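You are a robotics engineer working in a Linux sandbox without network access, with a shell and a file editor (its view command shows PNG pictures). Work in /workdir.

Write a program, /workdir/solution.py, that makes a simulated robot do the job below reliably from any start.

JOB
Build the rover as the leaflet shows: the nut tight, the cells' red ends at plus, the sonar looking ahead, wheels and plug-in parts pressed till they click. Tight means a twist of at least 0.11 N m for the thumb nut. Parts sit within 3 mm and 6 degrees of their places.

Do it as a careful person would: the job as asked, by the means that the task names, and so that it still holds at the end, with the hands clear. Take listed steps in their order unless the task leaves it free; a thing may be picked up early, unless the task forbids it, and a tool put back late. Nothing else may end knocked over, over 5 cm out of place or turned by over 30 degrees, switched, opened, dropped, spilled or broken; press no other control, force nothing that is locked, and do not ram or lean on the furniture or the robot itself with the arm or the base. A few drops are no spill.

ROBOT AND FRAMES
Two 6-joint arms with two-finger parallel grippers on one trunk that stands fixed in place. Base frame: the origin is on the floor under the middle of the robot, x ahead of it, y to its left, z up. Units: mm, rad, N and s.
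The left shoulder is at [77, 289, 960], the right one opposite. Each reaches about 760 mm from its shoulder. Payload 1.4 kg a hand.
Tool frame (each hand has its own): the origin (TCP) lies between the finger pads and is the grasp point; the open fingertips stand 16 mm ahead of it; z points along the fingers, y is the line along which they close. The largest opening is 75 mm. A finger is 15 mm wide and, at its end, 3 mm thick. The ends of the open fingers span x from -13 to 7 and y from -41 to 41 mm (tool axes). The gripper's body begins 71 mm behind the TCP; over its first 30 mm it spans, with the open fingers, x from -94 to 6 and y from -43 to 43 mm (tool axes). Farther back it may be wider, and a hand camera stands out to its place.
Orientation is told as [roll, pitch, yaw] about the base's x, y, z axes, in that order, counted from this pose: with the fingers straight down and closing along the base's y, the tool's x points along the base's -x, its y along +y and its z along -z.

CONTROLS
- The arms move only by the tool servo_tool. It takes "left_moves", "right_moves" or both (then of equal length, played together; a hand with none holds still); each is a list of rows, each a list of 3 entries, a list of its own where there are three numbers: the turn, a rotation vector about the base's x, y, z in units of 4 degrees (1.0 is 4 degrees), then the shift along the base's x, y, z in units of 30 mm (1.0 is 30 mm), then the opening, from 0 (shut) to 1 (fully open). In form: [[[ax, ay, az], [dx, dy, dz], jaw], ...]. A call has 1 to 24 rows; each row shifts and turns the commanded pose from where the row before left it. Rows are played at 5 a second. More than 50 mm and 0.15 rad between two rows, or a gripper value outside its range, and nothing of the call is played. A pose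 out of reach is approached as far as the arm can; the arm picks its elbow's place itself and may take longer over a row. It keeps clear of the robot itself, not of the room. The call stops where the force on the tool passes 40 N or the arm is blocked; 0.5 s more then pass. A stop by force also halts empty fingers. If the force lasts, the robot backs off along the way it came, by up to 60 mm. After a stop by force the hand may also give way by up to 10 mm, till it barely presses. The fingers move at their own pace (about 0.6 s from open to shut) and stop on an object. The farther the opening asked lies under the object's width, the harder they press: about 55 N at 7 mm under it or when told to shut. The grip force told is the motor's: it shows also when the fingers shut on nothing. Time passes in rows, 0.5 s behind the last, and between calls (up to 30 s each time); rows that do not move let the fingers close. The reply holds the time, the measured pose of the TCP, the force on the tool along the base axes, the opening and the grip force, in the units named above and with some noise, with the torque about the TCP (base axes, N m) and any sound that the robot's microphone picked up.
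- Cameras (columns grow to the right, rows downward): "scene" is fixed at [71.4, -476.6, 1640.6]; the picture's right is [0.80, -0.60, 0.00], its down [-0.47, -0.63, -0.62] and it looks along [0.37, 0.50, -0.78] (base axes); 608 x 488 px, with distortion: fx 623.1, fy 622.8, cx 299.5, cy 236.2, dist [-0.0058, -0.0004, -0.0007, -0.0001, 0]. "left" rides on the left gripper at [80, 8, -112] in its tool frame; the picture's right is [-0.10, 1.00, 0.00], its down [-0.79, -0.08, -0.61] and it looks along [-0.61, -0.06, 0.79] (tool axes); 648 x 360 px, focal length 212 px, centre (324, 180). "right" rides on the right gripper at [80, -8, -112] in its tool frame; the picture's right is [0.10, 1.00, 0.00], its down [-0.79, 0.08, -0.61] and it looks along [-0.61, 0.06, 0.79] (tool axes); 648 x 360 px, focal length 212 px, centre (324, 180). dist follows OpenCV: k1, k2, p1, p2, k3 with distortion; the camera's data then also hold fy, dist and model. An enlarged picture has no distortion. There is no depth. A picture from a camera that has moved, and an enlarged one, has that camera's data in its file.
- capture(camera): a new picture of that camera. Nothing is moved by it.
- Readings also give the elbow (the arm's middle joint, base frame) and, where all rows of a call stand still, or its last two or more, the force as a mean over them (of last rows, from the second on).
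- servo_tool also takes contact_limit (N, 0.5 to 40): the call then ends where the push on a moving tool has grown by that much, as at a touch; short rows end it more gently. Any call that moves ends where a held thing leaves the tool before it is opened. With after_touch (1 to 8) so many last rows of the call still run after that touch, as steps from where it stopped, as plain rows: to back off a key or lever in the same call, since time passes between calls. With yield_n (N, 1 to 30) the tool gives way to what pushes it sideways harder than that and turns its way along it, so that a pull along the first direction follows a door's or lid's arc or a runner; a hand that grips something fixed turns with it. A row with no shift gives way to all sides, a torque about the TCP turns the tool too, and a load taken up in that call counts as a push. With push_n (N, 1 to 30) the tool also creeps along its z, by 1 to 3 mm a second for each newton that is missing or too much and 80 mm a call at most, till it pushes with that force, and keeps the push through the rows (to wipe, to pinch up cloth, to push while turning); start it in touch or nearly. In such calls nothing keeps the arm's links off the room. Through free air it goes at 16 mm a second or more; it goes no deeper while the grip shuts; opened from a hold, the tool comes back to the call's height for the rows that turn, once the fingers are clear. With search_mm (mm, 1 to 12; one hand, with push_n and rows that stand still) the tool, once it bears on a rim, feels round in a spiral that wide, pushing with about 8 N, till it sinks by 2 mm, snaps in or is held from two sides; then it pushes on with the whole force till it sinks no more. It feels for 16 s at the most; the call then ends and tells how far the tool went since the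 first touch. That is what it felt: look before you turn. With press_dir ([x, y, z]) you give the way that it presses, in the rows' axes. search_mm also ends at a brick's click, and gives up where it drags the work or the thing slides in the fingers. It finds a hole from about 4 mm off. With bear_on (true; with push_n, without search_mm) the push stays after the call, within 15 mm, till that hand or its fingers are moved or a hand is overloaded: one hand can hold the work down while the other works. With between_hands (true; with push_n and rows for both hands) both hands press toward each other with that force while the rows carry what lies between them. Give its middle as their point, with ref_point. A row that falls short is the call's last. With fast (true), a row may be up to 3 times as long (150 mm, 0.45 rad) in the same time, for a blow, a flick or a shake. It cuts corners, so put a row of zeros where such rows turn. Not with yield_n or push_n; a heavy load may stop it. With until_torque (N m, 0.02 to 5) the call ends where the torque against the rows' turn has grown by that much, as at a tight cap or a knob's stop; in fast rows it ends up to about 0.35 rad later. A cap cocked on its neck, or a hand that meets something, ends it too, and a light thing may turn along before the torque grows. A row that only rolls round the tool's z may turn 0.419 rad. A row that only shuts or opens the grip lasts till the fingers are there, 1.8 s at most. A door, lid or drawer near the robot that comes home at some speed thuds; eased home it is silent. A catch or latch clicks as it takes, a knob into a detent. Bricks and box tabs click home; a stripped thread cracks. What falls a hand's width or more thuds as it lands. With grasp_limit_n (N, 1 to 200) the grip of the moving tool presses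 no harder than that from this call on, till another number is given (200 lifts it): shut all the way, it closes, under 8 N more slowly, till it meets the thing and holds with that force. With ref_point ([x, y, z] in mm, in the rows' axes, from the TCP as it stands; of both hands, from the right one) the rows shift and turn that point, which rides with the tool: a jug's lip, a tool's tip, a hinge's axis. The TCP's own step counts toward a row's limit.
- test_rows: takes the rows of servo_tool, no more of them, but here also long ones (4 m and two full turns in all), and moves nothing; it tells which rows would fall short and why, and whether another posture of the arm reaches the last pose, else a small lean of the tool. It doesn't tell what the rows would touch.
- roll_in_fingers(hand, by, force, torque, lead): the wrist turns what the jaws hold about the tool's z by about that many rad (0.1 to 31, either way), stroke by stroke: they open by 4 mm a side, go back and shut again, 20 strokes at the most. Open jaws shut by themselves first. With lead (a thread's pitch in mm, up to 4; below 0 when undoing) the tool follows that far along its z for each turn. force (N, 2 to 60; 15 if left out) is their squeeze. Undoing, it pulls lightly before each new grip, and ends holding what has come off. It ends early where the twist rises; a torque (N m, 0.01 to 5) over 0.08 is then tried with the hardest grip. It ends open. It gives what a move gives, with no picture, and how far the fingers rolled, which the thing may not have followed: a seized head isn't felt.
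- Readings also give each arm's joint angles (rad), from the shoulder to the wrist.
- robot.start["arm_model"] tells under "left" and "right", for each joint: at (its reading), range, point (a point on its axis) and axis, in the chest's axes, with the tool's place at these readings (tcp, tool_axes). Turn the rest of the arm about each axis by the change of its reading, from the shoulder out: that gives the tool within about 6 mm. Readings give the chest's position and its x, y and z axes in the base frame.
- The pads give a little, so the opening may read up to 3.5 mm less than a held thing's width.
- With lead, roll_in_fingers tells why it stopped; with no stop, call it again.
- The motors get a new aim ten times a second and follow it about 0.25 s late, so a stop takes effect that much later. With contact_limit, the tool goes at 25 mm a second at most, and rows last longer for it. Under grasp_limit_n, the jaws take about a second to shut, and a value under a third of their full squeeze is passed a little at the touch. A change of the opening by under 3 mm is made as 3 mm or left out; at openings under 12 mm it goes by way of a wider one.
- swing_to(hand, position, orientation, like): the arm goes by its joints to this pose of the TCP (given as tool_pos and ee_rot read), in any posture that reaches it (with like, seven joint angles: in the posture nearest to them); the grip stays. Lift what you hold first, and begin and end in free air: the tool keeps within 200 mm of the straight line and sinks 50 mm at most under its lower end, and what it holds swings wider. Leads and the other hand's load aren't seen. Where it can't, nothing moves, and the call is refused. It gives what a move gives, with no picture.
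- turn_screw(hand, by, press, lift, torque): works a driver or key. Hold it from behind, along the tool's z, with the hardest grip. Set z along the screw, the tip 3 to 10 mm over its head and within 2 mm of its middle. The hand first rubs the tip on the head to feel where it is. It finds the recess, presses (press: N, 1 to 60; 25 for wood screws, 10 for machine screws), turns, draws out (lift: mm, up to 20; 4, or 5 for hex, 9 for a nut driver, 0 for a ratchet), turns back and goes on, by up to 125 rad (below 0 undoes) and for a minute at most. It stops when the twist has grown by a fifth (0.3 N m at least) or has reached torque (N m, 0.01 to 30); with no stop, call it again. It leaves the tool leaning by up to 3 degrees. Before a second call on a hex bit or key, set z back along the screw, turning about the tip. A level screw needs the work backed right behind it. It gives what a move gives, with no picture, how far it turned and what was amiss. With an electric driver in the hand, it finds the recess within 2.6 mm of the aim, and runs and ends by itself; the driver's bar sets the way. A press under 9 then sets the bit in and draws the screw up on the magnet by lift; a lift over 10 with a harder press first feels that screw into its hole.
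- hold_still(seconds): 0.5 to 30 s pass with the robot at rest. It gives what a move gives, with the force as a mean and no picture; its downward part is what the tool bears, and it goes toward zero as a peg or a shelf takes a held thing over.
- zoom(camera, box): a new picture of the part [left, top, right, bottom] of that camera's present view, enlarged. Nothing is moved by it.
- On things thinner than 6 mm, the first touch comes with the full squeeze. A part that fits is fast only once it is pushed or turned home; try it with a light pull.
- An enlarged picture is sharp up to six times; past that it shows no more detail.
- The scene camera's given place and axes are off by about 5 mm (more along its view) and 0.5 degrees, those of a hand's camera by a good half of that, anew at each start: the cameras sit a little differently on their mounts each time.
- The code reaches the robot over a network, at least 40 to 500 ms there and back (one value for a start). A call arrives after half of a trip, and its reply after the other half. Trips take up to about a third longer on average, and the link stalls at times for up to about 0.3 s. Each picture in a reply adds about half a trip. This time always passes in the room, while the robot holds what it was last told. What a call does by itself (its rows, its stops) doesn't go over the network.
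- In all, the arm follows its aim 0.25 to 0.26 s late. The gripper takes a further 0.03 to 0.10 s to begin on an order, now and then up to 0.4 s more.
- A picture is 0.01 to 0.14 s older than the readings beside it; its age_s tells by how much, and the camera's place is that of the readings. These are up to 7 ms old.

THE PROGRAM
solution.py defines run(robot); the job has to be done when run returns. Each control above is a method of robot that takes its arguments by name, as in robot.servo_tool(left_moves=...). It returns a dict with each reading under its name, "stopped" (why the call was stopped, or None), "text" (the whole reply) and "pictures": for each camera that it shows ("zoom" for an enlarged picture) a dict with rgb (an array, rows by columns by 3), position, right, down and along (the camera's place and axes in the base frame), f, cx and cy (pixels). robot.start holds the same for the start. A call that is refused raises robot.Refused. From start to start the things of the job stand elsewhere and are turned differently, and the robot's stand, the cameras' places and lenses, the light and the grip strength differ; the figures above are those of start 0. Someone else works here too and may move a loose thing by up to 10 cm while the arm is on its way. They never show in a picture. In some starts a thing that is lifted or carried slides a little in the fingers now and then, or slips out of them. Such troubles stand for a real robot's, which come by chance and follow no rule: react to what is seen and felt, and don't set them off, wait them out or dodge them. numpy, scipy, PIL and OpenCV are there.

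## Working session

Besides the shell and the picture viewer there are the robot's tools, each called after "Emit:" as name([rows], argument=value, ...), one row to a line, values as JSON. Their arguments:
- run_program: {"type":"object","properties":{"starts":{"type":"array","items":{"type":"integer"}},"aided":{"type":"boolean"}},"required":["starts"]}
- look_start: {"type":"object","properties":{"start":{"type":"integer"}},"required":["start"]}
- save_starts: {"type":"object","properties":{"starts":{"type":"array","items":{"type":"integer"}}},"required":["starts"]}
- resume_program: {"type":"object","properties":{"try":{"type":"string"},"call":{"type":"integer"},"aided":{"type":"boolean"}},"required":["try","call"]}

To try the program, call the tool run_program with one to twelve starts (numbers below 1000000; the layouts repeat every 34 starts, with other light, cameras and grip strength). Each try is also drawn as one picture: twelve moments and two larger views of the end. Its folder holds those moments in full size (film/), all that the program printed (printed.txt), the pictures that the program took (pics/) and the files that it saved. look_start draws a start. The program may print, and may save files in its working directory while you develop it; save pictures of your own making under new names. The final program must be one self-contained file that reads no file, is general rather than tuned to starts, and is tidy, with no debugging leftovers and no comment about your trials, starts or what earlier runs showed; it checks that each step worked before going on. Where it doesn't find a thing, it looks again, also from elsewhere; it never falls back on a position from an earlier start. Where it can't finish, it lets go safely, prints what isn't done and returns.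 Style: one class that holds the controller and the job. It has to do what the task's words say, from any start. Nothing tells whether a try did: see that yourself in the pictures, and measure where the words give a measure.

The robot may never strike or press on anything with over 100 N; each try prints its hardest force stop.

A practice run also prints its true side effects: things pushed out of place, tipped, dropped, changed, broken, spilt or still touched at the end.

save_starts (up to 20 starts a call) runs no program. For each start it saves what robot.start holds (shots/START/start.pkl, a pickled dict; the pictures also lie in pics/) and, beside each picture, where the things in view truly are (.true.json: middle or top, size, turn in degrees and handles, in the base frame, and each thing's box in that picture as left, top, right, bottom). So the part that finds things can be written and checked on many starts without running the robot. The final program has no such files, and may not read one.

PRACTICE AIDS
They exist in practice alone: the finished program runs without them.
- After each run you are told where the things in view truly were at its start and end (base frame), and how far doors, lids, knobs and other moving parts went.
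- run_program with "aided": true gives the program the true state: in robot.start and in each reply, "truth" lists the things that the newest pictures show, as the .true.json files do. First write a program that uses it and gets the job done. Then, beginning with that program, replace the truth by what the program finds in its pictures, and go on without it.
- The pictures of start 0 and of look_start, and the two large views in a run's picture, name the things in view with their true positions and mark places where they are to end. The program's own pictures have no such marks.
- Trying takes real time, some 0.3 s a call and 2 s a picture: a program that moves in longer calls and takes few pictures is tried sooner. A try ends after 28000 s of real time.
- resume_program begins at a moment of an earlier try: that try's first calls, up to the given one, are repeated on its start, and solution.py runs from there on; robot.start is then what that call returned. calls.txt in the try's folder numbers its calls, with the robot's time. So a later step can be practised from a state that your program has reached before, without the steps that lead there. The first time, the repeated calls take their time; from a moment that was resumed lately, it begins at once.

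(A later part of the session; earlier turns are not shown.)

```bash
cd /workdir && cat src/g_see.py src/g_survey.py
```

```text
    # ------------------------------------------------------------ looking

    def photo(self, arm, point, span):
        """An enlarged picture that shows about span mm round a point."""
        camera = self.tool(arm) @ self.mount(arm)
        local = carry(inverse(camera), point)
        half = arm.lens.size / 2 / np.clip(arm.lens.size[1] * local[2] / (arm.lens.f * span), 1, 6)
        middle = np.clip(pixels(arm.lens, local), half, arm.lens.size - half)
        return self.snap(arm, np.r_[middle - half, middle + half])

    def snap(self, arm, box):
        reply = self.robot.zoom(camera=arm.side, box=[int(round(side)) for side in box])
        self.note({**self.reading, "heard": "", **reply})
        pic = picture(reply["pictures"]["zoom"])
        pic.arm, pic.motors, pic.trend = arm, self.motors(arm), arm.trend
        pic.fingers = finger_shape(round(self.width(arm) + (1.5 if arm.load else 0), 1))
        self.place_camera(pic)
        return pic

    def place_camera(self, pic):
        pic.joints = pic.motors + self.bend(pic.arm, pic.motors, pic.trend)
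        pic.tool = links(pic.arm, pic.joints)[0]
        pic.pose = pic.tool @ self.mount(pic.arm)

    def scenery(self, pic, without=None):
        """All known things but one, with their poses in the camera's axes."""
        things = [(pic.fingers, pic.tool)] + ([] if without is CHASSIS else [(CHASSIS, self.chassis)])
        for part in self.parts:
            if part is not without:
                holder = next((arm for arm in self.arms if arm.load is part), None)
                things.append((part.kind.shape, self.tool(holder) @ part.held if holder else self.pose_of(part)))
        return [(body, inverse(pic.pose) @ pose) for body, pose in things]

    def match(self, pic, body, pose, others, mm, degrees, axes=np.eye(3), seek=0.0, turns=(0,)):
        """Fit a shape that is guessed to within so many mm and degrees.

        It is first sought up to seek mm off in the picture, with each of the turns about the vertical.
        The result's mark is its score, less a little for how far it lies from the guess.
        """
        guess = inverse(pic.pose) @ pose
        starts = [guess]
        if seek:
            tries = [slide(pic, body, inverse(pic.pose) @ nudged(pose, np.r_[0, 0, 0, np.radians(by) * Z]), others, seek,
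                           max(0.7, seek / 35)) for by in turns]
            starts = [start for start, _ in sorted(tries, key=lambda tried: -tried[1])]
        reaches = (5, 3, 3, 2, 1.2, 0.7, 0.5, 0.4)[0 if len(turns) > 1 else 2:]
        weight = spread(mm, degrees, pic.pose[:3, :3].T @ axes)

        def fitted(start, reaches):
            result = fit(pic, body, start, others, guess, weight, reaches)
            result.mark = result.score - 0.006 * gap(guess, result.pose) @ weight @ gap(guess, result.pose)
            return result

        result = fitted(starts[0], reaches)
        for start in starts[1:3]:
            if result.score < 0.68:
                result = max(result, fitted(start, reaches), key=lambda tried: tried.mark)
        for _ in range(10):
            if not 0.2 < result.score < 0.68:
                break
            jolt = self.random.multivariate_normal(np.zeros(6), np.linalg.inv(weight + spread(1.3, 5)))
            result = max(result, fitted(nudged(result.pose, jolt), (1.2, 0.7, 0.5, 0.4)), key=lambda tried: tried.mark)
        result.local, result.pose = result.pose, pic.pose @ result.pose
        return result

    def update(self, residual, noise):
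        """Kalman step on what is learnt; residual() gives what a measurement misses by, and the slopes of that."""
        prior = self.learnt.copy()
        for _ in range(4):
            miss, slopes_ = residual()
            miss, total = miss + slopes_ @ (self.learnt - prior), slopes_ @ self.doubt @ slopes_.T + noise
            gain = np.linalg.solve(total, slopes_ @ self.doubt).T
            self.adopt(prior + gain @ miss)
        if miss @ np.linalg.solve(total, miss) > 45:
            self.adopt(prior)
            return False
        self.doubt -= gain @ total @ gain.T
        return True

    def learn_mount(self, arm):
        """Find where the camera sits on the hand from the outline of the fingers."""
        for _ in range(2):
            pic = self.photo(arm, carry(self.tool(arm), (0, 0, -12)), 85)
            seen = self.match(pic, pic.fingers, pic.tool, [], 4, 0.4, seek=9)
            if seen.score > 0.55:
                break
        else:
            return False
        mount = inverse(seen.local)
        lever = swayed(mount[:3, :3], mount[:3, 3])
        noise = lever @ np.linalg.inv(seen.weight + spread(10, 2)) @ lever.T + np.linalg.inv(spread(0.2, 0.05))
        return self.update(lambda: (gap(self.mount(arm), mount), np.eye(len(self.learnt))[arm.mount_slots]), noise)

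    def resting_chassis(self):
        *place, heading = self.learnt[CHASSIS_SLOTS]
        return frame(place, turn(Z, np.degrees(heading)))

    def loosen_chassis(self, mm, degrees):
        self.doubt[[60, 61, 63], [60, 61, 63]] += np.array([mm, mm, np.radians(degrees)]) ** 2

    def expect_chassis(self, place, heading):
        """Forget where the chassis was, for a new guess."""
        self.learnt[CHASSIS_SLOTS][[0, 1, 3]] = *place, np.radians(heading)
        self.chassis = self.resting_chassis()
        self.loosen_chassis(60, 20)

    def learn_from_chassis(self, pic, seen):
        """The chassis lies flat on the table, so each sight of it tells how the arm's readings err."""
        arm = pic.arm

        def residual():
            self.place_camera(pic)
            pose, slopes_ = pic.pose @ seen.local, np.zeros((6, len(self.learnt)))
            slopes_[:, arm.joint_slots] = jacobian(arm, pic.joints, pose[:3, 3]) @ bends(arm, pic.motors, pic.trend)
            slopes_[:, arm.mount_slots] = swayed(pic.tool[:3, :3], pose[:3, 3] - pic.pose[:3, 3])
            slopes_[:, arm.base_slots] = swayed(np.eye(3), pose[:3, 3] - carry(arm.base, arm.root))
            slopes_[:, CHASSIS_SLOTS] = -np.eye(6)[:, [0, 1, 2, 5]]
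            return gap(pose, self.resting_chassis()), slopes_

        both, wobble = np.kron(np.eye(2), pic.pose[:3, :3]), 0.0012 * jacobian(arm, pic.joints, seen.pose[:3, 3])
        noise = both @ np.linalg.inv(seen.weight / 2 + spread(50, 20)) @ both.T + wobble @ wobble.T
        noise += np.linalg.inv(spread(0.2, 0.05))
        if not self.update(residual, noise):
            self.loosen_chassis(100, 60)
            self.update(residual, noise)
        self.place_camera(pic)
        self.chassis = pic.pose @ seen.local

    def see_chassis(self, pic, mm=3.0, degrees=1.0):
        others = self.scenery(pic, CHASSIS)
        seen = self.match(pic, CHASSIS, self.chassis, others, mm, degrees, seek=2.5 * mm,
                          turns=3 * np.arange(-(degrees // 2), degrees // 2 + 1))
        if seen.score > (0.6 if mm > 10 else 0.48) and seen.count > 150:
            self.learn_from_chassis(pic, seen)
            return True
        return False

    def sight_chassis(self, arm, point, mm=3.0, degrees=1.0, span=130):
        """Look at the chassis round a point; gives the picture."""
        for more in (1, 3):
            pic = self.photo(arm, point, span * more ** 0.5)
            if self.see_chassis(pic, mm * more, degrees * more):
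                return pic
        raise Setback("the chassis is not where it was")

    def viewpoints(self, arm, target, near, far, count=4000):
        """Joint angles and camera poses, drawn at random, from which a point is seen clear of the fingers."""
        draw = self.random.uniform
        axes = Rotation.from_euler("ZYX", draw((-180, -50, -20), (180, 50, 20), (count, 3)), degrees=True).as_matrix() @ DOWN
        mount = self.mount(arm)
        sight = np.einsum("nij,nj->ni", axes @ mount[:3, :3], unit(draw((-0.3, -0.55, 1), (0.3, -0.3, 1), (count, 3))))
        tools = np.tile(np.eye(4), (count, 1, 1))
        tools[:, :3, :3], tools[:, :3, 3] = axes, target - sight * draw(near, far, (count, 1)) - axes @ mount[:3, 3]
        angles, room = self.feasible(arm, tools)
        good = (room > 0.2) & (sight[:, 2] < -0.3) & (tools[:, 0, 3] > 230) & (np.abs(angles[:, 0]) < 1.15)
        good[good] = headroom(grown(self.heights(), 20), tools[good], np.vstack(hand_points(FULL_OPENING))) > 30
        return angles[good], tools[good] @ mount

    def look_from(self, target, near, far, merit):
        """Bring a camera to where it sees a target from the way, of those it can, that has the most merit; gives the arm."""
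        options = []
        for arm in self.arms:
            angles, cameras = self.viewpoints(arm, target, near, far)
            marks = (merit(unit(cameras[:, :3, 3] - target)) - 0.06 * np.abs(angles - self.joints(arm)).max(axis=1)
                     - np.linalg.norm(cameras[:, :3, 3] - target, axis=1) / 2000)
            options += [(marks.max(), arm, angles[marks.argmax()])] if len(marks) else []
        if not options:
            raise Setback("a place on the table cannot be looked at")
        _, arm, angles = max(options, key=lambda option: option[0])
        self.travel(arm, angles, 3)
        return arm

    def look_down(self, target):
        return self.look_from(target, 170, 420, lambda ways: ways[:, 2])

    def calibrate(self, arm, views=6):
        """Look at the chassis in postures that differ in every joint."""
        taken, seen = [], 0
        for _ in range(views + 4):
            angles, cameras = self.viewpoints(arm, self.chassis[:3, 3], 220, 420)
            steep = unit(cameras[:, :3, 3] - self.chassis[:3, 3])[:, 2] > 0.55
            novelty = np.min([np.linalg.norm((angles - old) * (1, 1.5, 1, 1.5, 1.5, 0.6), axis=1) for old in taken]
                             or [-np.linalg.norm(angles - FOLDED, axis=1)], axis=0)
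            taken.append(angles[np.argmax(np.minimum(novelty, 1.2) + 9 * steep - 0.2 * np.abs(angles - self.joints(arm)).max(axis=1))])
            self.travel(arm, taken[-1], 3)
            rough = np.sqrt(self.doubt[arm.joint_slots, arm.joint_slots][3, 3]) * 400 + 3
            pic = self.photo(arm, self.chassis[:3, 3], 260)
            if self.see_chassis(pic, rough, rough / 4):
                seen += 1
                self.learn_tint(pic)
            if seen == views:
                break
        return seen >= 3

    # ------------------------------------------------------------ finding things

    def overlook(self, arm, ahead, aside):
        """Go to a high pose from which the table is seen round a place."""
        side = np.sign(arm.root[1])
        tilt = np.clip((ahead - 360) / 6, 5, 35)
        place = (270 + 2 * tilt, side * np.clip(side * aside, 20, 460), self.table() + 335)
        self.travel(arm, solve(arm, frame(place, turn(Y, -tilt) @ DOWN))[0], 3)

    def spot_chassis(self, arm):
        """Look for the yellow deck in all that a hand's camera sees. Glare pales it, so several shades are tried."""
        pic = self.snap(arm, np.r_[0, 0, arm.lens.size])
        red, yellow, _ = np.moveaxis(tints(pic), -1, 0)
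        boxes = [cv2.minAreaRect(points[:, :2].astype(np.float32)) for shade in (0.5, 0.6, 0.75, 1.0)
                 for points, area in blobs(pic, (yellow > shade) & (red > 0.05) & (red < 0.5), self.table() + DECK, 16)[:5]
                 if area > 2500 and (np.abs(np.median(points[:, :2], axis=0) - (500, 0)) < (300, 450)).all()]
        for middle, (first, second), degrees in sorted(boxes, key=lambda box: np.abs(np.log(np.sort(box[1]) / (100, 245))).sum())[:3]:
            close = self.photo(arm, np.r_[middle, self.table()], 300)
            for heading in degrees + 90 * (first > second) + np.array([0, 180]):
                before = self.chassis, self.learnt.copy()
                self.expect_chassis(middle, heading)
                if self.see_chassis(close, 25, 9):
                    return True
                self.chassis, self.learnt = before
        return False

    def find_chassis(self):
        for ahead, aside in ((480, 100), (480, -100), (400, 250), (400, -250), (560, 200), (560, -200)):
            arm = self.arms[aside < 0]
            self.overlook(arm, ahead, aside)
            if self.spot_chassis(arm):
                return
        raise Setback("the chassis is nowhere to be seen")

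    def learn_tint(self, pic):
        """The table's colour in this camera, from beside the chassis."""
        uv = self.random.uniform(0, 1, (20000, 2)) * pic.size
        beyond = (np.abs(carry(inverse(self.chassis), on_plane(pic, uv, self.table()))[:, :2]) - (50, 122)).max(axis=1)
        u, v = uv[(beyond > 10) & (beyond < 70)].astype(int).T
        samples = tints(pic)[v, u]
        pic.arm.table_tint = commonest_tint(samples, np.median(samples, axis=0))

    def size_up(self, pic, kind, place, ups, leaning=False):
        """The fit, best by outline and colour, of a kind of part that rests near a place with one of the axes up."""
        others, fits = self.scenery(pic), []
        leans = [np.zeros(3), X, Y, -X, -Y][:5 if leaning else 1]
        for up in ups:
            headings, tries = np.arange(0, 360 / len(variants(kind, lying(kind, up, place, 0))), 15), []
            for lean, heading in itertools.product(leans, headings):
                pose = nudged(lying(kind, up, place, heading), np.r_[4 * Z * lean.any(), 0.35 * lean])
                tries.append((*slide(pic, kind.shape, inverse(pic.pose) @ pose, others, 0.4 * kind.size.max() + 6, 1.0), pose))
            for local, _, pose in sorted(tries, key=lambda tried: -tried[1])[:7 if leaning else 4]:
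                pose[:3, 3] = on_plane(pic, pixels(pic, local[:3, 3]), pose[2, 3])
                fits.append(self.match(pic, kind.shape, pose, others, *((5, 12) if leaning else ((10, 10, 2.5), (0.7, 0.7, 12)))))
        good = [seen for seen in fits if seen.score > kind.likeness]
        return max(good or fits, key=lambda seen: seen.score + (len(good) > 1 < len(ups)) * 2.5 * self.colour_share(pic, kind, seen))

    def colour_share(self, pic, kind, seen):
        """How much of what a fit has in the part's colour shows that colour."""
        points = carry(seen.local, self.random.uniform(-0.45, 0.45, (800, 3)) * kind.size)
        paints = cast([(kind.shape, seen.local), *self.scenery(pic)], np.zeros(3), unit(points))[1]
        u, v = pixels(pic, points[paints == PAINT[kind.paint]]).astype(int).clip(0, pic.size - 1).T
        return (painted(pic, kind.paint)[v, u].sum() + 1) / (len(u) + 1)

    def convinces(self, pic, kind, seen, share=0.15):
        """Whether a fit shows a whole part, with its outline and, as a shadow has not, a share of its colour."""
        whole = within(pic, pixels(pic, carry(seen.local, kind.shape.corners)), 3).all()
        coloured = self.colour_share(pic, kind, seen)
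        return whole and coloured > share and seen.score > kind.likeness + (0.08 if coloured < 0.85 else 0.03)

    def clues(self, pic, kind):
        """Places on the table, not taken by known things, that show about as much of a kind's colour as it has."""
        places, table, wood = [], painted(pic, "table"), painted(pic, "wood")
        areas = np.prod(kind.size) / kind.size
        ring = np.array([turn(Z, a)[0] for a in range(0, 360, 15)]) * (0.6 * kind.size.max() + 8)
        for points, area in blobs(pic, painted(pic, kind.paint), self.table() + np.median(kind.size) / 2, 3):
            place = points.mean(axis=0)
            local = carry(inverse(pic.pose), np.vstack([place, place + ring]))
            uv = pixels(pic, local[1:])
            u, v = uv[within(pic, uv, 0)].astype(int).T
            if (0.15 * areas.min() < area < 1.3 * np.linalg.norm(areas) and 200 < place[0] < 800
                    and np.linalg.norm(local[0]) < 650 and (table | wood)[v, u].sum() > 5
                    and np.isinf(cast(self.scenery(pic), np.zeros(3), unit(local[:1]))[0][0])):
                places.append(np.r_[place[:2], self.table() + BOARD * (wood[v, u].sum() > table[v, u].sum() / (1 + 2 * (kind is CELL)))])
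        return places

    def missing(self):
        return [kind for kind in SEARCH_ORDER if sum(part.kind is kind for part in self.parts) < len(kind.seats)]

    def add_part(self, kind, pose, floor):
        """Note a part that is found. A wheel's faces look the same, so a lost one is taken to have turned or tipped the least."""
        axis, moved = self.lost_wheel[:3, 0], (pose - self.lost_wheel)[:3, 3]
        if kind is WHEEL and pose[:3, 0] @ (axis - Z * np.tanh(moved @ axis / 10)) < 0:
            pose = pose @ frame(axes=HALF_TURN)
        self.parts.append(Part(kind, tidied(kind, pose), floor))

    def note_rest(self):
        """Wheels stand in frames beside the cells, with the face that belongs outward toward the cells' red ends."""
        wheels, cells = ([part for part in self.parts if part.kind is kind and part.seat is None] for kind in (WHEEL, CELL))
        for wheel, cell in itertools.product(wheels, cells):
            along = wheel.pose[:3, 0] @ cell.pose[:3, 0]
            if abs(along) > 0.9 and apart(wheel.pose, cell.pose)[0] < 105 and not wheel.ends_told:
                wheel.pose, wheel.ends_told = wheel.pose @ frame(axes=turn(Z, 180 * (along < 0))), True
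                for part in [wheel] + [cell for cell in cells if apart(wheel.pose, cell.pose)[0] < 105]:
                    part.pose, part.floor = laid_flat(part.kind, part.pose, self.table() + BOARD), BOARD
                stamp(self.frames, WHEEL_FRAME, frame((*wheel.pose[:2, 3], BOARD), wheel.pose[:3, :3]))

    def gather(self, pic, any_way):
        """Take a closer look at whatever in a picture could be a missing part."""
        for kind in self.missing():
            for place in self.clues(pic, kind):
                if kind not in self.missing() or any(np.linalg.norm(self.pose_of(part)[:2, 3] - place[:2]) < 12 for part in self.parts):
                    continue
                close = self.photo(pic.arm, place + 8 * Z, 70 + kind.size.max())
                for ups, leaning in ((kind.rests, False), (kind.rests[:2], True)) if any_way else ((kind.rests[:1], False),):
                    seen = self.size_up(close, kind, place, ups, leaning)
                    self.tell("clue", kind, close, seen)
                    in_chassis = overlap(carry(inverse(self.chassis), seen.pose[None, :3, 3])[:, :2], (52, 124))
                    if self.convinces(close, kind, seen, 0.5 if leaning else 0.15) and (leaning or not in_chassis):
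                        self.add_part(kind, seen.pose, None if leaning else place[2] - self.table())
                        break

    def oddities(self, pic, kind):
        """The pixels of the chassis that show no deck where it should be bare, or a kind's colour where nothing has it."""
        uv = 3 * np.indices(pic.size // 3).T + 1.5
        paints = cast(self.scenery(pic), np.zeros(3), rays_at(pic, uv).reshape(-1, 3))[1].reshape(uv.shape[:2])
        unlike = np.abs(PALETTE - PALETTE[PAINT[kind.paint]]).max(axis=1) > 50
        unlike[[PAINT["table"], PAINT["finger"], PAINT["unsure"]]] = False
        deck, other = (cv2.resize(cv2.erode(mask.astype(np.uint8), np.ones((3, 3))), pic.size, interpolation=cv2.INTER_NEAREST) > 0
                       for mask in (paints == PAINT["deck"], unlike[paints]))
        return (deck & ~painted(pic, "gold")) | (other & painted(pic, kind.paint))

    def gather_strays(self, arm):
        """Find the missing parts that have come to lie on the chassis."""
        pic = self.sight_chassis(arm, self.chassis[:3, 3], 4, 2, 220)
        for kind in self.missing():
            height = self.table() + DECK + 3
            for points, area in blobs(pic, self.oddities(pic, kind), height + np.median(kind.size) / 2, 4)[:2]:
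                if kind in self.missing() and area > 0.2 * np.prod(kind.size) / kind.size.max():
                    place = np.r_[points.mean(axis=0)[:2], height]
                    close = self.sight_chassis(arm, place, span=80 + kind.size.max())
                    seen = self.size_up(close, kind, place, kind.rests, leaning=True)
                    self.tell("clue", kind, close, seen)
                    if self.convinces(close, kind, seen, 0.55):
                        self.add_part(kind, seen.pose, None)

    def free_seats(self, kind):
        taken = [part.seat[:3, 3] for part in self.parts if part.seat is not None]
        return [seat for seat in kind.seats if not any(np.allclose(seat[:3, 3], place, atol=1) for place in taken)]

    def gather_seated(self, near):
        """Find the missing parts that sit, or lean, in a seat of their kind near a place."""
        for kind in self.missing():
            for part in (Part(kind, self.chassis @ seat, seat=seat) for seat in self.free_seats(kind)):
                if kind in self.missing() and np.linalg.norm((part.pose[:3, 3] - near)[:2]) < 45:
                    seen = self.see_seated(pic := self.view_seat(part), part)
                    if seen.seated and self.convinces(pic, kind, seen):
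                        self.parts.append(part)
                    elif kind is not WHEEL:
                        seen = self.size_up(pic, kind, np.r_[part.pose[:2, 3], self.table() + DECK], [Z], leaning=True)
                        self.tell("clue", kind, pic, seen)
                        if apart(seen.pose, part.pose)[0] < 18 and self.convinces(pic, kind, seen, 0.55):
                            self.add_part(kind, seen.pose, None)

    def scan(self, arm, any_way=False):
        """Note the bare table and the wheel rest, and find missing parts, in what a camera sees beyond its fingers."""
        (width, height), places = arm.lens.size, MAP_PLACES + self.table() * Z
        for left in (0, 0.45 * width):
            pic = self.snap(arm, (left, 0, left + 0.55 * width, 0.55 * height))
            local = carry(inverse(pic.pose), places)
            uv = pixels(pic, local)
            shown = within(pic, uv, 1) & (local[..., 2] > 50) & (np.linalg.norm(local, axis=-1) < 800)
            on_deck = carry(inverse(self.chassis), on_plane(pic, uv[shown], self.table() + DECK / 2))
            shown[shown] = (np.abs(on_deck[:, :2]) > (62, 135)).any(axis=1)
            u, v = uv[shown].astype(int).T
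            for paint, known in (("table", self.bare), ("wood", self.wood)):
                known[shown] |= cv2.morphologyEx(painted(pic, paint).astype(np.uint8), cv2.MORPH_OPEN, np.ones((5, 5)))[v, u] > 0
            self.gather(pic, any_way)

    def chart(self):
        """Guess how high all else stands: the wider a patch that is not seen to be flat, the higher."""
        self.note_rest()
        known = np.zeros(MAP_SHAPE, np.float32)
        for body, pose in [(CHASSIS, self.chassis)] + [(part.kind.shape, self.pose_of(part)) for part in self.parts]:
            stamp(known, body, pose)
        self.bare = joined(self.bare | (grown(known, 16) > 0), [self.chassis[:3, 3]])
        board = cv2.morphologyEx(self.wood.astype(np.uint8), cv2.MORPH_OPEN, np.ones((4, 4)))
        board = cv2.morphologyEx(board, cv2.MORPH_CLOSE, np.ones((25, 25))) > 0
        self.board |= joined(board, [part.pose[:3, 3] for part in self.parts if part.floor == BOARD and part.seat is None])
        behind = np.maximum.accumulate(self.bare, axis=0) | (MAP_PLACES[..., 0] > 700)
        width = cv2.distanceTransform((behind & ~self.bare & ~(self.board & self.wood)).astype(np.uint8), cv2.DIST_L2, 3) * CELL_MM
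        cone = np.minimum(3.5 * np.maximum(width - 3, 0), np.where(MAP_PLACES[..., 0] > 480, 300, 100))
        self.ground = np.max([cone, BOARD * self.board, self.frames], axis=0).astype(np.float32)
        self.bare &= ~self.board

    def survey(self):
        ahead, aside = self.chassis[:2, 3]
        for arm in self.arms[::-1]:
            for farther, wider in ((60, 90), (-70, 270)):
                self.overlook(arm, ahead + farther, aside + wider * np.sign(arm.root[1]))
                self.scan(arm)
        self.chart()
```

```bash
cd /workdir && cat head.txt make.py chk.py ed.py t77.py sol_full.py lg.sh mock.py; cat devbot.py
```

```text
"""Builds the rover kit in its leaflet's order, with two soft arms and the cameras on their hands.

The chassis and the parts are found by laying models of them on the edges in the pictures. Each sight of the chassis
also tells how the arms' readings err. A part is taken, turned over on the table if need be, lined up with its seat by
sight and pressed till it clicks. A step that does not work is a Setback: the hands get clear, look again and try anew.
Lengths are in mm, forces in N, and angles in rad unless they are named degrees.
"""

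"""writes the tidy single file (default final.py) from src/"""
import ast,glob,re,sys
src=''.join(open(f).read() for f in sorted(glob.glob('/workdir/src/*.py')))
lines=src.split('\n'); drop=set()
for n in ast.walk(ast.parse(src)):
    tell=isinstance(n,ast.Expr) and isinstance(n.value,ast.Call) and getattr(n.value.func,'attr','')=='tell'
    facts=isinstance(n,ast.Assign) and getattr(n.targets[0],'attr','')=='facts'
    if tell or facts: drop|=set(range(n.lineno-1,n.end_lineno))
    if isinstance(n,ast.FunctionDef) and n.name=='tell': drop|=set(range(n.lineno-2,n.end_lineno))
src=open('/workdir/head.txt').read()+'\n'.join(l for k,l in enumerate(lines) if k not in drop).rstrip('\n')+'\n\n\ndef run(robot):\n    RoverBuilder(robot).build()\n'
ast.parse(src); open(sys.argv[1] if len(sys.argv)>1 else '/workdir/final.py','w').write(src)
"""poor man's lint: undefined names and self attributes in lib.py (or given file)"""
import ast,sys,builtins,re
f=sys.argv[1] if len(sys.argv)>1 else 'lib.py'; src=open(f).read(); t=ast.parse(src)
top=set(dir(builtins))
for n in t.body:
    if isinstance(n,(ast.FunctionDef,ast.ClassDef)): top.add(n.name)
    elif isinstance(n,(ast.Import,ast.ImportFrom)): top|={(a.asname or a.name).split('.')[0] for a in n.names}
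    else: top|={x.id for x in ast.walk(n) if isinstance(x,ast.Name) and isinstance(x.ctx,ast.Store)}
fs=[n for n in t.body if isinstance(n,ast.FunctionDef)]+[m for c in t.body if isinstance(c,ast.ClassDef) for m in c.body if isinstance(m,ast.FunctionDef)]
for fn in fs:
    loc={x.id for x in ast.walk(fn) if isinstance(x,ast.Name) and isinstance(x.ctx,ast.Store)}|{a.arg for a in ast.walk(fn) if isinstance(a,ast.arg)}|{x.name for x in ast.walk(fn) if isinstance(x,(ast.FunctionDef,ast.ExceptHandler))}
    used={x.id for x in ast.walk(fn) if isinstance(x,ast.Name) and isinstance(x.ctx,ast.Load)}
    for x in used-loc-top: print('undefined',fn.name,x)
    for x in loc-used-{'_','self',fn.name,None}: print('unused',fn.name,x)
A={x.attr for x in ast.walk(t) if isinstance(x,ast.Attribute) and isinstance(x.ctx,ast.Store)}|{fn.name for fn in fs}
for x in {x.attr for x in ast.walk(t) if isinstance(x,ast.Attribute) and isinstance(x.value,ast.Name) and x.value.id=='self'}-A: print('no self.',x)
for n in sorted((top-set(dir(builtins)))|{fn.name for fn in fs}):
    if len(re.findall(r'\b%s\b'%n,src))<2: print('never used',n)
def sub(f,*pairs):
    f='/workdir/src/'+f.split('/')[-1].removesuffix('.py')+'.py'; s=open(f).read()
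    for a,b in zip(pairs[::2],pairs[1::2]):
        assert s.count(a)>=1,(f,a)
        s=s.replace(a,b)
    open(f,'w').write(s)
def func(f,name,new):
    """replace a function or method by new text"""
    import re
    f='/workdir/src/'+f.split('/')[-1].removesuffix('.py')+'.py'; s=open(f).read()
    m=re.search(r'^( *)(@.*\n *)?def %s\('%name,s,re.M); ind=len(m.group(1))
    e=re.compile(r'^ {0,%d}[^ \n]'%ind,re.M).search(s,s.index('\n',m.end())+1)
    end=e.start() if e else len(s); tail=s[m.start():end]; tail=tail[len(tail.rstrip('\n')):]
    open(f,'w').write(s[:m.start()]+(new.strip('\n')+tail if new.strip() else '')+s[end:])
from t40 import *
b=ck_at('072_start81',1412); b.tries=0
p=[p for p in b.parts if p.kind is RADIO][0]; print(p.pose.round(2),b.chassis[:3,3])
ob=b.obstacles(p)
for seating in (True,False):
  for arm in b.arms:
    H=holds(RADIO,Z,Z,False,seating); tools=np.array([v@h.pose for h in H for v in variants(RADIO,p.pose)]); W=[h.width for h in H for v in variants(RADIO,p.pose)]
    ang,room=b.feasible(arm,tools); above=tools.copy(); above[:,2,3]+=30; room=np.minimum(room,b.feasible(arm,above)[1]+.1)
    g=(room>.1)&(np.abs(ang[:,0])<1.3)&(tools[:,0,3]>180)
    e,r=hand_points(32)
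    print(seating,arm.side,len(tools),'room',(room>.1).sum(),'j1',((room>.1)&(np.abs(ang[:,0])<1.3)).sum(),g.sum(),'ends',(headroom(ob.close,tools[g],e)>1).sum(),'rest',(headroom(ob.near,tools[g],r)>4).sum())
    print('  plat',np.sort(off_platform(arm,ang))[-5:].round(), 'j1',np.sort(np.abs(ang[room>.1,0]))[:5])
import sys; sys.path.insert(0,'/workdir')
from devbot import *
@guarded
def run(robot):
    b,fresh=builder(robot,Dev); b.heard=''
    b.build()
#!/bin/bash
# lg.sh RUN from to : condensed log
awk -v a=${2:-0} -v b=${3:-99999} '($1=="CK" && $3>=a && $3<=b) || ($1!="CK" && $1>=a && $1<=b)' /workdir/runs/$1*/log.txt | grep -v " load \| trim \| floor " | awk '/ miss /{m=$0;n++;next} {if(m!=""){print m" (x"n")";m="";n=0} print}' | sed 's/  */ /g; s/\[ /[/g' | cut -c1-130
"""blind dry run: catches plain Python errors in the motion code"""
from devbot import *
import sys,os
class Bot:
    Refused=KeyError
    def __init__(s): s.start=pickle.load(open('/workdir/shots/0/start.pkl','rb')); s.n=0; s.t=0; s.snap=False
    def reply(s):
        r=dict(s.b.reading); r.pop('pictures',0); s.t+=1; r.update(clock=s.t,stopped=None,text='',heard='snap' if s.snap else ''); s.snap=False
        for a in s.b.arms:
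            q=np.clip(s.b.motors(a),s.b.command(a)-FRICTION[1],s.b.command(a)-FRICTION[0]) if not s.b.stiff else s.b.motors(a); full=np.zeros(7); full[JOINTS]=(q-a.zero)/a.signs; r[a.side+'_joint angles']=full
            r[a.side+'_width']=a.opening if a.opening>0 else s.b.wide; r[a.side+'_moment']=[0,0,0.3]
        return r
    def servo_tool(s,**k):
        assert all(len(v)<=24 for n,v in k.items() if n.endswith('moves')); return s.reply()
    def swing_to(s,**k): return s.reply()
    def test_rows(s,**k): s.n+=1; print('test_rows',sys._getframe(2).f_code.co_name,sys._getframe(3).f_code.co_name); return {'text':'every row is in reach'}
class Mock(RoverBuilder):
    wide=0; stiff=False
    def photo(s,*a): return None
    def sight_chassis(s,arm,*a,**k): return SimpleNamespace(tool=s.tool(arm))
    def scenery(s,*a): return []
    def see_chassis(s,*a): return True
    def see_part(s,*a): return True
    def see_load(s,*a,**k): pass
    def eye_load(s,arm): pass
    def inspect(s,p,*a): p.proud=0
    def nut_is_down(s,*a): return True
    def tell_ends(s,p): p.ends_told=True
    def take(s,p,m): s.wide=m.hold.width-1; super().take(p,m)
    def drag(s,p): s.wide=23.5; super().drag(p)
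    def squeeze_wheels(s,w): s.wide=42; super().squeeze_wheels(w)
    def enter(s,arm,seat): s.lower_in(arm,shifted(seat,arm.load.kind.travel*Z))
    def match(s,pic,body,guess,*a,**k): return SimpleNamespace(score=0,pose=guess)
    def line_up(s,*a,**k): k['wrist_only']=False; return super().line_up(*a,**k)
    def search(s): raise SystemExit('search')
    def bear(s,pushes,a,peak):
        s.stiff=True; s.robot.snap=peak>(37 if sum(p.fast for p in s.parts)==12 else 22); r=super().bear(pushes,a,peak); s.stiff=False; return r
    def push(s,*a): s.stiff=True; super().push(*a); s.stiff=False
    def tell(s,w,*a):
        if w in('step','station') or (os.environ.get('V') and s.reading['clock']>162 and w in('miss','force','plan')): print(s.reading['clock'],w,*(a[1:] if w=='miss' else a if w!='plan' else ()))
for n in map(int,sys.argv[1:]):
    r=Bot(); b=r.b=Mock(r); from_truth(b,all_truth(n)); b.bare[cells_of(np.array([250,0]))[0]:cells_of(np.array([720,0]))[0],150:650]=True; b.bare&=b.ground<1; b.ready=True
    b.build()
from lib import *
import pickle,time
np.set_printoptions(precision=2,suppress=True,linewidth=200)
def slim(pic):
    d=dict(vars(pic)); d['rgb']=pic.rgb.astype(np.uint8); d['arm']=pic.arm.side; d.pop('slopes',0); d['fingers']=None; return d
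import re,traceback,cv2
from t8 import NAMES,truth_pose
def short(text):
    return ' '.join(l for l in text.split('\n') if not re.match(r'\s*(clock|left_|right_|chest|left joints|right joints|:)',l))[:200]
class Dev(RoverBuilder):
    ab=False; cap=4200; verbose=True; save=True; n=0; quiet=('load',)
    def tell(self,what,*a):
        import io
        out=io.StringIO()
        with contextlib.redirect_stdout(out): self.tell2(what,*a)
        with open('log.txt','a') as f: f.write(out.getvalue())
    def halted(self,arms,reason):
        self.tell('halted',reason,[self.force(a) for a in arms]); super().halted(arms,reason)
    def match(self,pic,body,pose,others,*a,**k):
        r=super().match(pic,body,pose,others,*a,**k)
        import sys; who=sys._getframe(2).f_code.co_name if sys._getframe(1).f_code.co_name=='sought' else sys._getframe(1).f_code.co_name
        if r.score<0.55 and who in('see_part','see_seated','see_chassis'):
            nm=lambda x:next((n for n,v in FIXED.items() if getattr(v,'shape',v) is x),None) or self.width(pic.arm)
            d=slim(pic); d.pop('tints',0); d['rgb']=cv2.imencode('.png',d['rgb'])[1]
            pickle.dump((d,nm(body),pose,[(nm(x),p) for x,p in others],a,k,r.score),open('m%06.1f_%s.pkl'%(self.reading['clock'],who),'wb'))
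        return r
    def recover(self):
        self.tell('recover'); super().recover()
    def note(self,reply):
        super().note(reply)
        if reply['clock']>self.cap: raise TimeoutError('cap')
        if reply.get('heard'): self.tell('heard',reply['heard'])
        if (t:=short(reply.get('text',''))).strip() and 'pictures' in reply and 'zoom' not in reply['pictures']:
            with open('texts.txt','a') as f: f.write('%.1f %s\n'%(reply['clock'],t))
        with open('trace.pkl','ab') as f:
            pickle.dump((reply['clock'],self.chassis.astype('f'),{a.side:(self.tool(a).astype('f'),(self.command(a)-self.motors(a)).astype('f'),self.force(a),reply[a.side+'_moment'],self.width(a),self.motors(a).astype('f')) for a in self.arms}),f)
    def bear(self,pushes,start,end):
        if self.ab and len(pushes)==2 and end>0:
            start=super().bear([SimpleNamespace(**{**vars(p),"sway":np.zeros((3,6))}) for p in pushes],start,end); self.tell("PLAIN",end)
            if self.clicked(): self.tell('PLAIN',end); return start
        r=super().bear(pushes,start,end)
        if self.clicked() and len(pushes)==1: self.tell('SWAY',end)
        return r
    def chart(self):
        super().chart(); show_map(self)
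    def tell2(self,what,*a):
        c='%6.1f %s'%(self.reading['clock'],what); F=lambda g:np.r_[g[:3],np.degrees(g[3:])].round(1)
        if what in('part','load'):
            part,pic,seen=a[:3]; ref=a[3] if what=='part' else pic.tool@part.taken
            g=gap(ref,seen.pose)
            if what=='load': g=np.kron(np.eye(2),pic.tool[:3,:3].T)@g
            print(c,part.kind.name,'%.2f'%seen.score,seen.count,F(g),'sw %.2f'%seen.swell)
            if self.save and (what=='part' or seen.score<0.55):
                import dev; self.n+=1; cv2.imwrite('v%04d_%s.jpg'%(self.reading['clock'],what),dev.draw(pic,[(part.kind.shape,seen.local)]+self.scenery(pic,part),1))
        elif what=='clue':
            kind,pic,seen=a; import dev; self.n+=1; cv2.imwrite('v%04d_%s_%.2f.jpg'%(self.reading['clock'],kind.name.replace(' ','_'),seen.score),dev.draw(pic,[(kind.shape,seen.local)],1))
            print(c,kind.name,'%.2f'%seen.score,seen.pose[:3,3].round(),seen.pose[2,:3])
        elif what=='step': checkpoint(self,'%.0f %s'%(self.reading['clock'],a[0]))
        elif what=='plan': m=a[1]; print(c,a[0].kind.name,m.arm.side,'SEAT' if m.seating else m.goal[:2,3].round(),np.round(m.hold.tilts),m.hold.width)
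        elif what=='ends':
            print(c,np.round(a[2],1)); self.n+=1; cv2.imwrite('v%03d_ends.png'%self.n,a[1].rgb[...,::-1].astype(np.uint8)); pickle.dump((a[0].pose,slim(a[1])),open('v%03d_ends.pkl'%self.n,'wb'))
        elif what=='inspect':
            part,pic,seen,miss=a; r=fit(pic,part.kind.shape,seen.local,self.scenery(pic,part),None,spread(8,2),(.7,.5,.4))
            print(c,part.kind.name,'%.2f'%seen.score,seen.count,F(miss),'loose',F(gap(part.seat,inverse(self.chassis)@pic.pose@r.pose))[:3],'sw %.2f d %.0f'%(r.swell,np.linalg.norm(r.pose[:3,3])))
            import dev; self.n+=1; cv2.imwrite('v%04d_%s.jpg'%(self.reading['clock'],what),dev.draw(pic,[(part.kind.shape,seen.local)]+self.scenery(pic,part),1))
        elif what=='trim': print(c,int(a[0]),(1e3*a[1]).round().astype(int),(1e3*a[2]).round().astype(int))
        elif what=='grip': print(c,a[1],a[2],F(a[3]))
        elif what=='miss': print(c,F(a[1]))
        elif what=='press': print(c,a[0],a[2],short(a[3]))
        else: print(c,*a)
def all_truth(s):
    import json,glob
    T={}
    for f in glob.glob('/workdir/shots/%d/pics/*.true.json'%(s%34)):
        d=json.load(open(f)); d=d if isinstance(d,list) else d.get('things',d)
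        for t in d: T[t['name'],tuple(np.round(t['centre']))]=t
    return list(T.values())
def from_truth(b,truth):
    ch=[t for t in truth if t['name']=='rover chassis'][0]
    b.learnt[60:]=*ch['centre'][:2],740,np.radians(ch['yaw']); b.chassis=b.resting_chassis()
    b.parts=[Part(NAMES[t['name']],truth_pose(t),6.*(NAMES[t['name']] in (WHEEL,CELL))) for t in truth if t['name'] in NAMES]
    for p in b.parts: p.pose=tidied(p.kind,p.pose)
    b.note_rest()
    b.ground[:]=0; b.bare[:]=False
    xs=np.array([p.pose[:2,3] for p in b.parts]); lo,hi=cells_of(xs.min(0)-15),cells_of(xs.max(0)+15); b.bare[lo[0]:hi[0],lo[1]:hi[1]]=True
    g=np.full(MAP_SHAPE,-999,np.float32)
    for t in truth:
        T=frame((*t['centre'][:2],0),turn(Z,t.get('yaw',0)))
        if t['name']=='wheel rest': stamp(g,shape([(block((150,130,12)),'wood')]),T)
    lf=[t for t in truth if t['name']=='leaflet']
    T=frame((*lf[0]['centre'][:2],0),turn(Z,lf[0]['yaw'])) if lf else frame((ch['centre'][0]+230,ch['centre'][1],0),turn(Z,-90))
    for k in range(12): stamp(g,shape([(block((390,10,2*min(275,30*k+30)),(0,-45+9*k,0)),'wood')]),T)
    b.ground=np.maximum(b.ground,g)
def guarded(f):
    def run(robot):
        try: f(robot)
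        except Exception: print(''.join(traceback.format_exc().split('\n  File')[-3:])[-900:])
    return run
import glob,os
class Counting:
    def __init__(s,robot,n=0): s.r=robot; s.n=n; s.start=robot.start; s.Refused=robot.Refused
    def __getattr__(s,k):
        f=getattr(s.r,k)
        def g(**kw): s.n+=1; return f(**kw)
        return g
FIXED={k.name:k for k in LEAFLET_ORDER}; FIXED['chassis']=CHASSIS
def checkpoint(b,label=''):
    class P(pickle.Pickler):
        def persistent_id(s,o): return next((n for n,k in FIXED.items() if k is o),None)
    d={k:v for k,v in vars(b).items() if k not in('robot','reading')}
    with open('ck_%d_%.1f.pkl'%(b.robot.n,b.reading['clock']),'wb') as f: P(f).dump(d)
    print('CK',b.robot.n,label)
def builder(robot,cls,runs=None):
    """a fresh builder, or one restored from the checkpoint that matches a resumed moment"""
    if robot.start['clock']<1: return cls(Counting(robot)),True
    class U(pickle.Unpickler):
        def persistent_load(s,n): return FIXED[n]
    fs=sorted(glob.glob('/workdir/runs/%s/ck_*.pkl'%(runs or '*_'+os.getcwd().split('_')[-1])))
    f=min(fs[::-1],key=lambda f:abs(float(f.split('_')[-1][:-4])-robot.start['clock']))
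    b=cls.__new__(cls); vars(b).update(U(open(f,'rb')).load()); b.robot=Counting(robot,int(f.split('_')[-2])); patch(b); b.reading=dict(robot.start); print('from',f,robot.start['clock']); return b,False
def start_no(): return int(re.search(r'start(\d+)',os.getcwd()).group(1))
def aided_setup(b):
    from_truth(b,all_truth(start_no()))
    for arm in b.arms: b.swing(arm,b.motors(arm))
    for arm in b.arms:
        b.travel(arm,solve(arm,frame((300,np.sign(arm.root[1])*170,1030),turn(Y,-10)@DOWN))[0],3)
        assert b.learn_mount(arm) and b.calibrate(arm)
    checkpoint(b,'calibrated')
def fit_part(b,p):
    for _ in range(4):
        seats=[s for s in p.kind.seats if not any(q.seat is not None and q.kind is p.kind and apart(q.seat,s)[0]<5 for q in b.parts)]
        m=b.plan(p,seats); print('PLAN',p.kind.name,m and (m.arm.side,m.seating,np.round(m.hold.tilts),m.hold.width))
        b.take(p,m)
        if m.seating: r=b.seat(p,m); checkpoint(b,p.kind.name); return r
        b.put_down(p,m)

def show_map(b,name='map.png'):
    h=b.heights()-b.table(); im=cv2.applyColorMap((np.sqrt(np.clip(h,0,300)/300)*255).astype(np.uint8),cv2.COLORMAP_JET); im[b.bare&(h<1)]=(120,170,120); cv2.imwrite(name,im[::-1,::-1])
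def setup(b):
    for arm in b.arms: b.swing(arm,b.motors(arm))
    b.find_chassis()
    for arm in b.arms:
        b.overlook(arm,420,b.chassis[1,3]+np.sign(arm.root[1])*200)
        assert b.learn_mount(arm) and b.calibrate(arm)
    b.survey(); show_map(b); T=all_truth(start_no())
    err=[min(np.linalg.norm(truth_pose(t)[:2,3]-p.pose[:2,3]) for t in T if NAMES.get(t['name']) is p.kind) for p in b.parts]
    print('missing',[k.name for k in b.missing()],'worst %.0f'%max(err),'|',', '.join(b.cl))
    checkpoint(b,'surveyed')
def load_ck(f,cls=None):
    class U(pickle.Unpickler):
        def persistent_load(s,n): return FIXED[n]
    cls=cls or Dev; b=cls.__new__(cls); vars(b).update(U(open(glob.glob(f)[0],'rb')).load()); return b

def patch(b):
    for k,v in dict(lost_wheel=np.eye(4),bearable=99.,tries=0,frames=np.zeros(MAP_SHAPE,np.float32)).items(): vars(b).setdefault(k,v)
    for p in b.parts:
        if p.seat is not None: p.seat=min(p.kind.seats,key=lambda s:apart(s,p.seat)[0])
```

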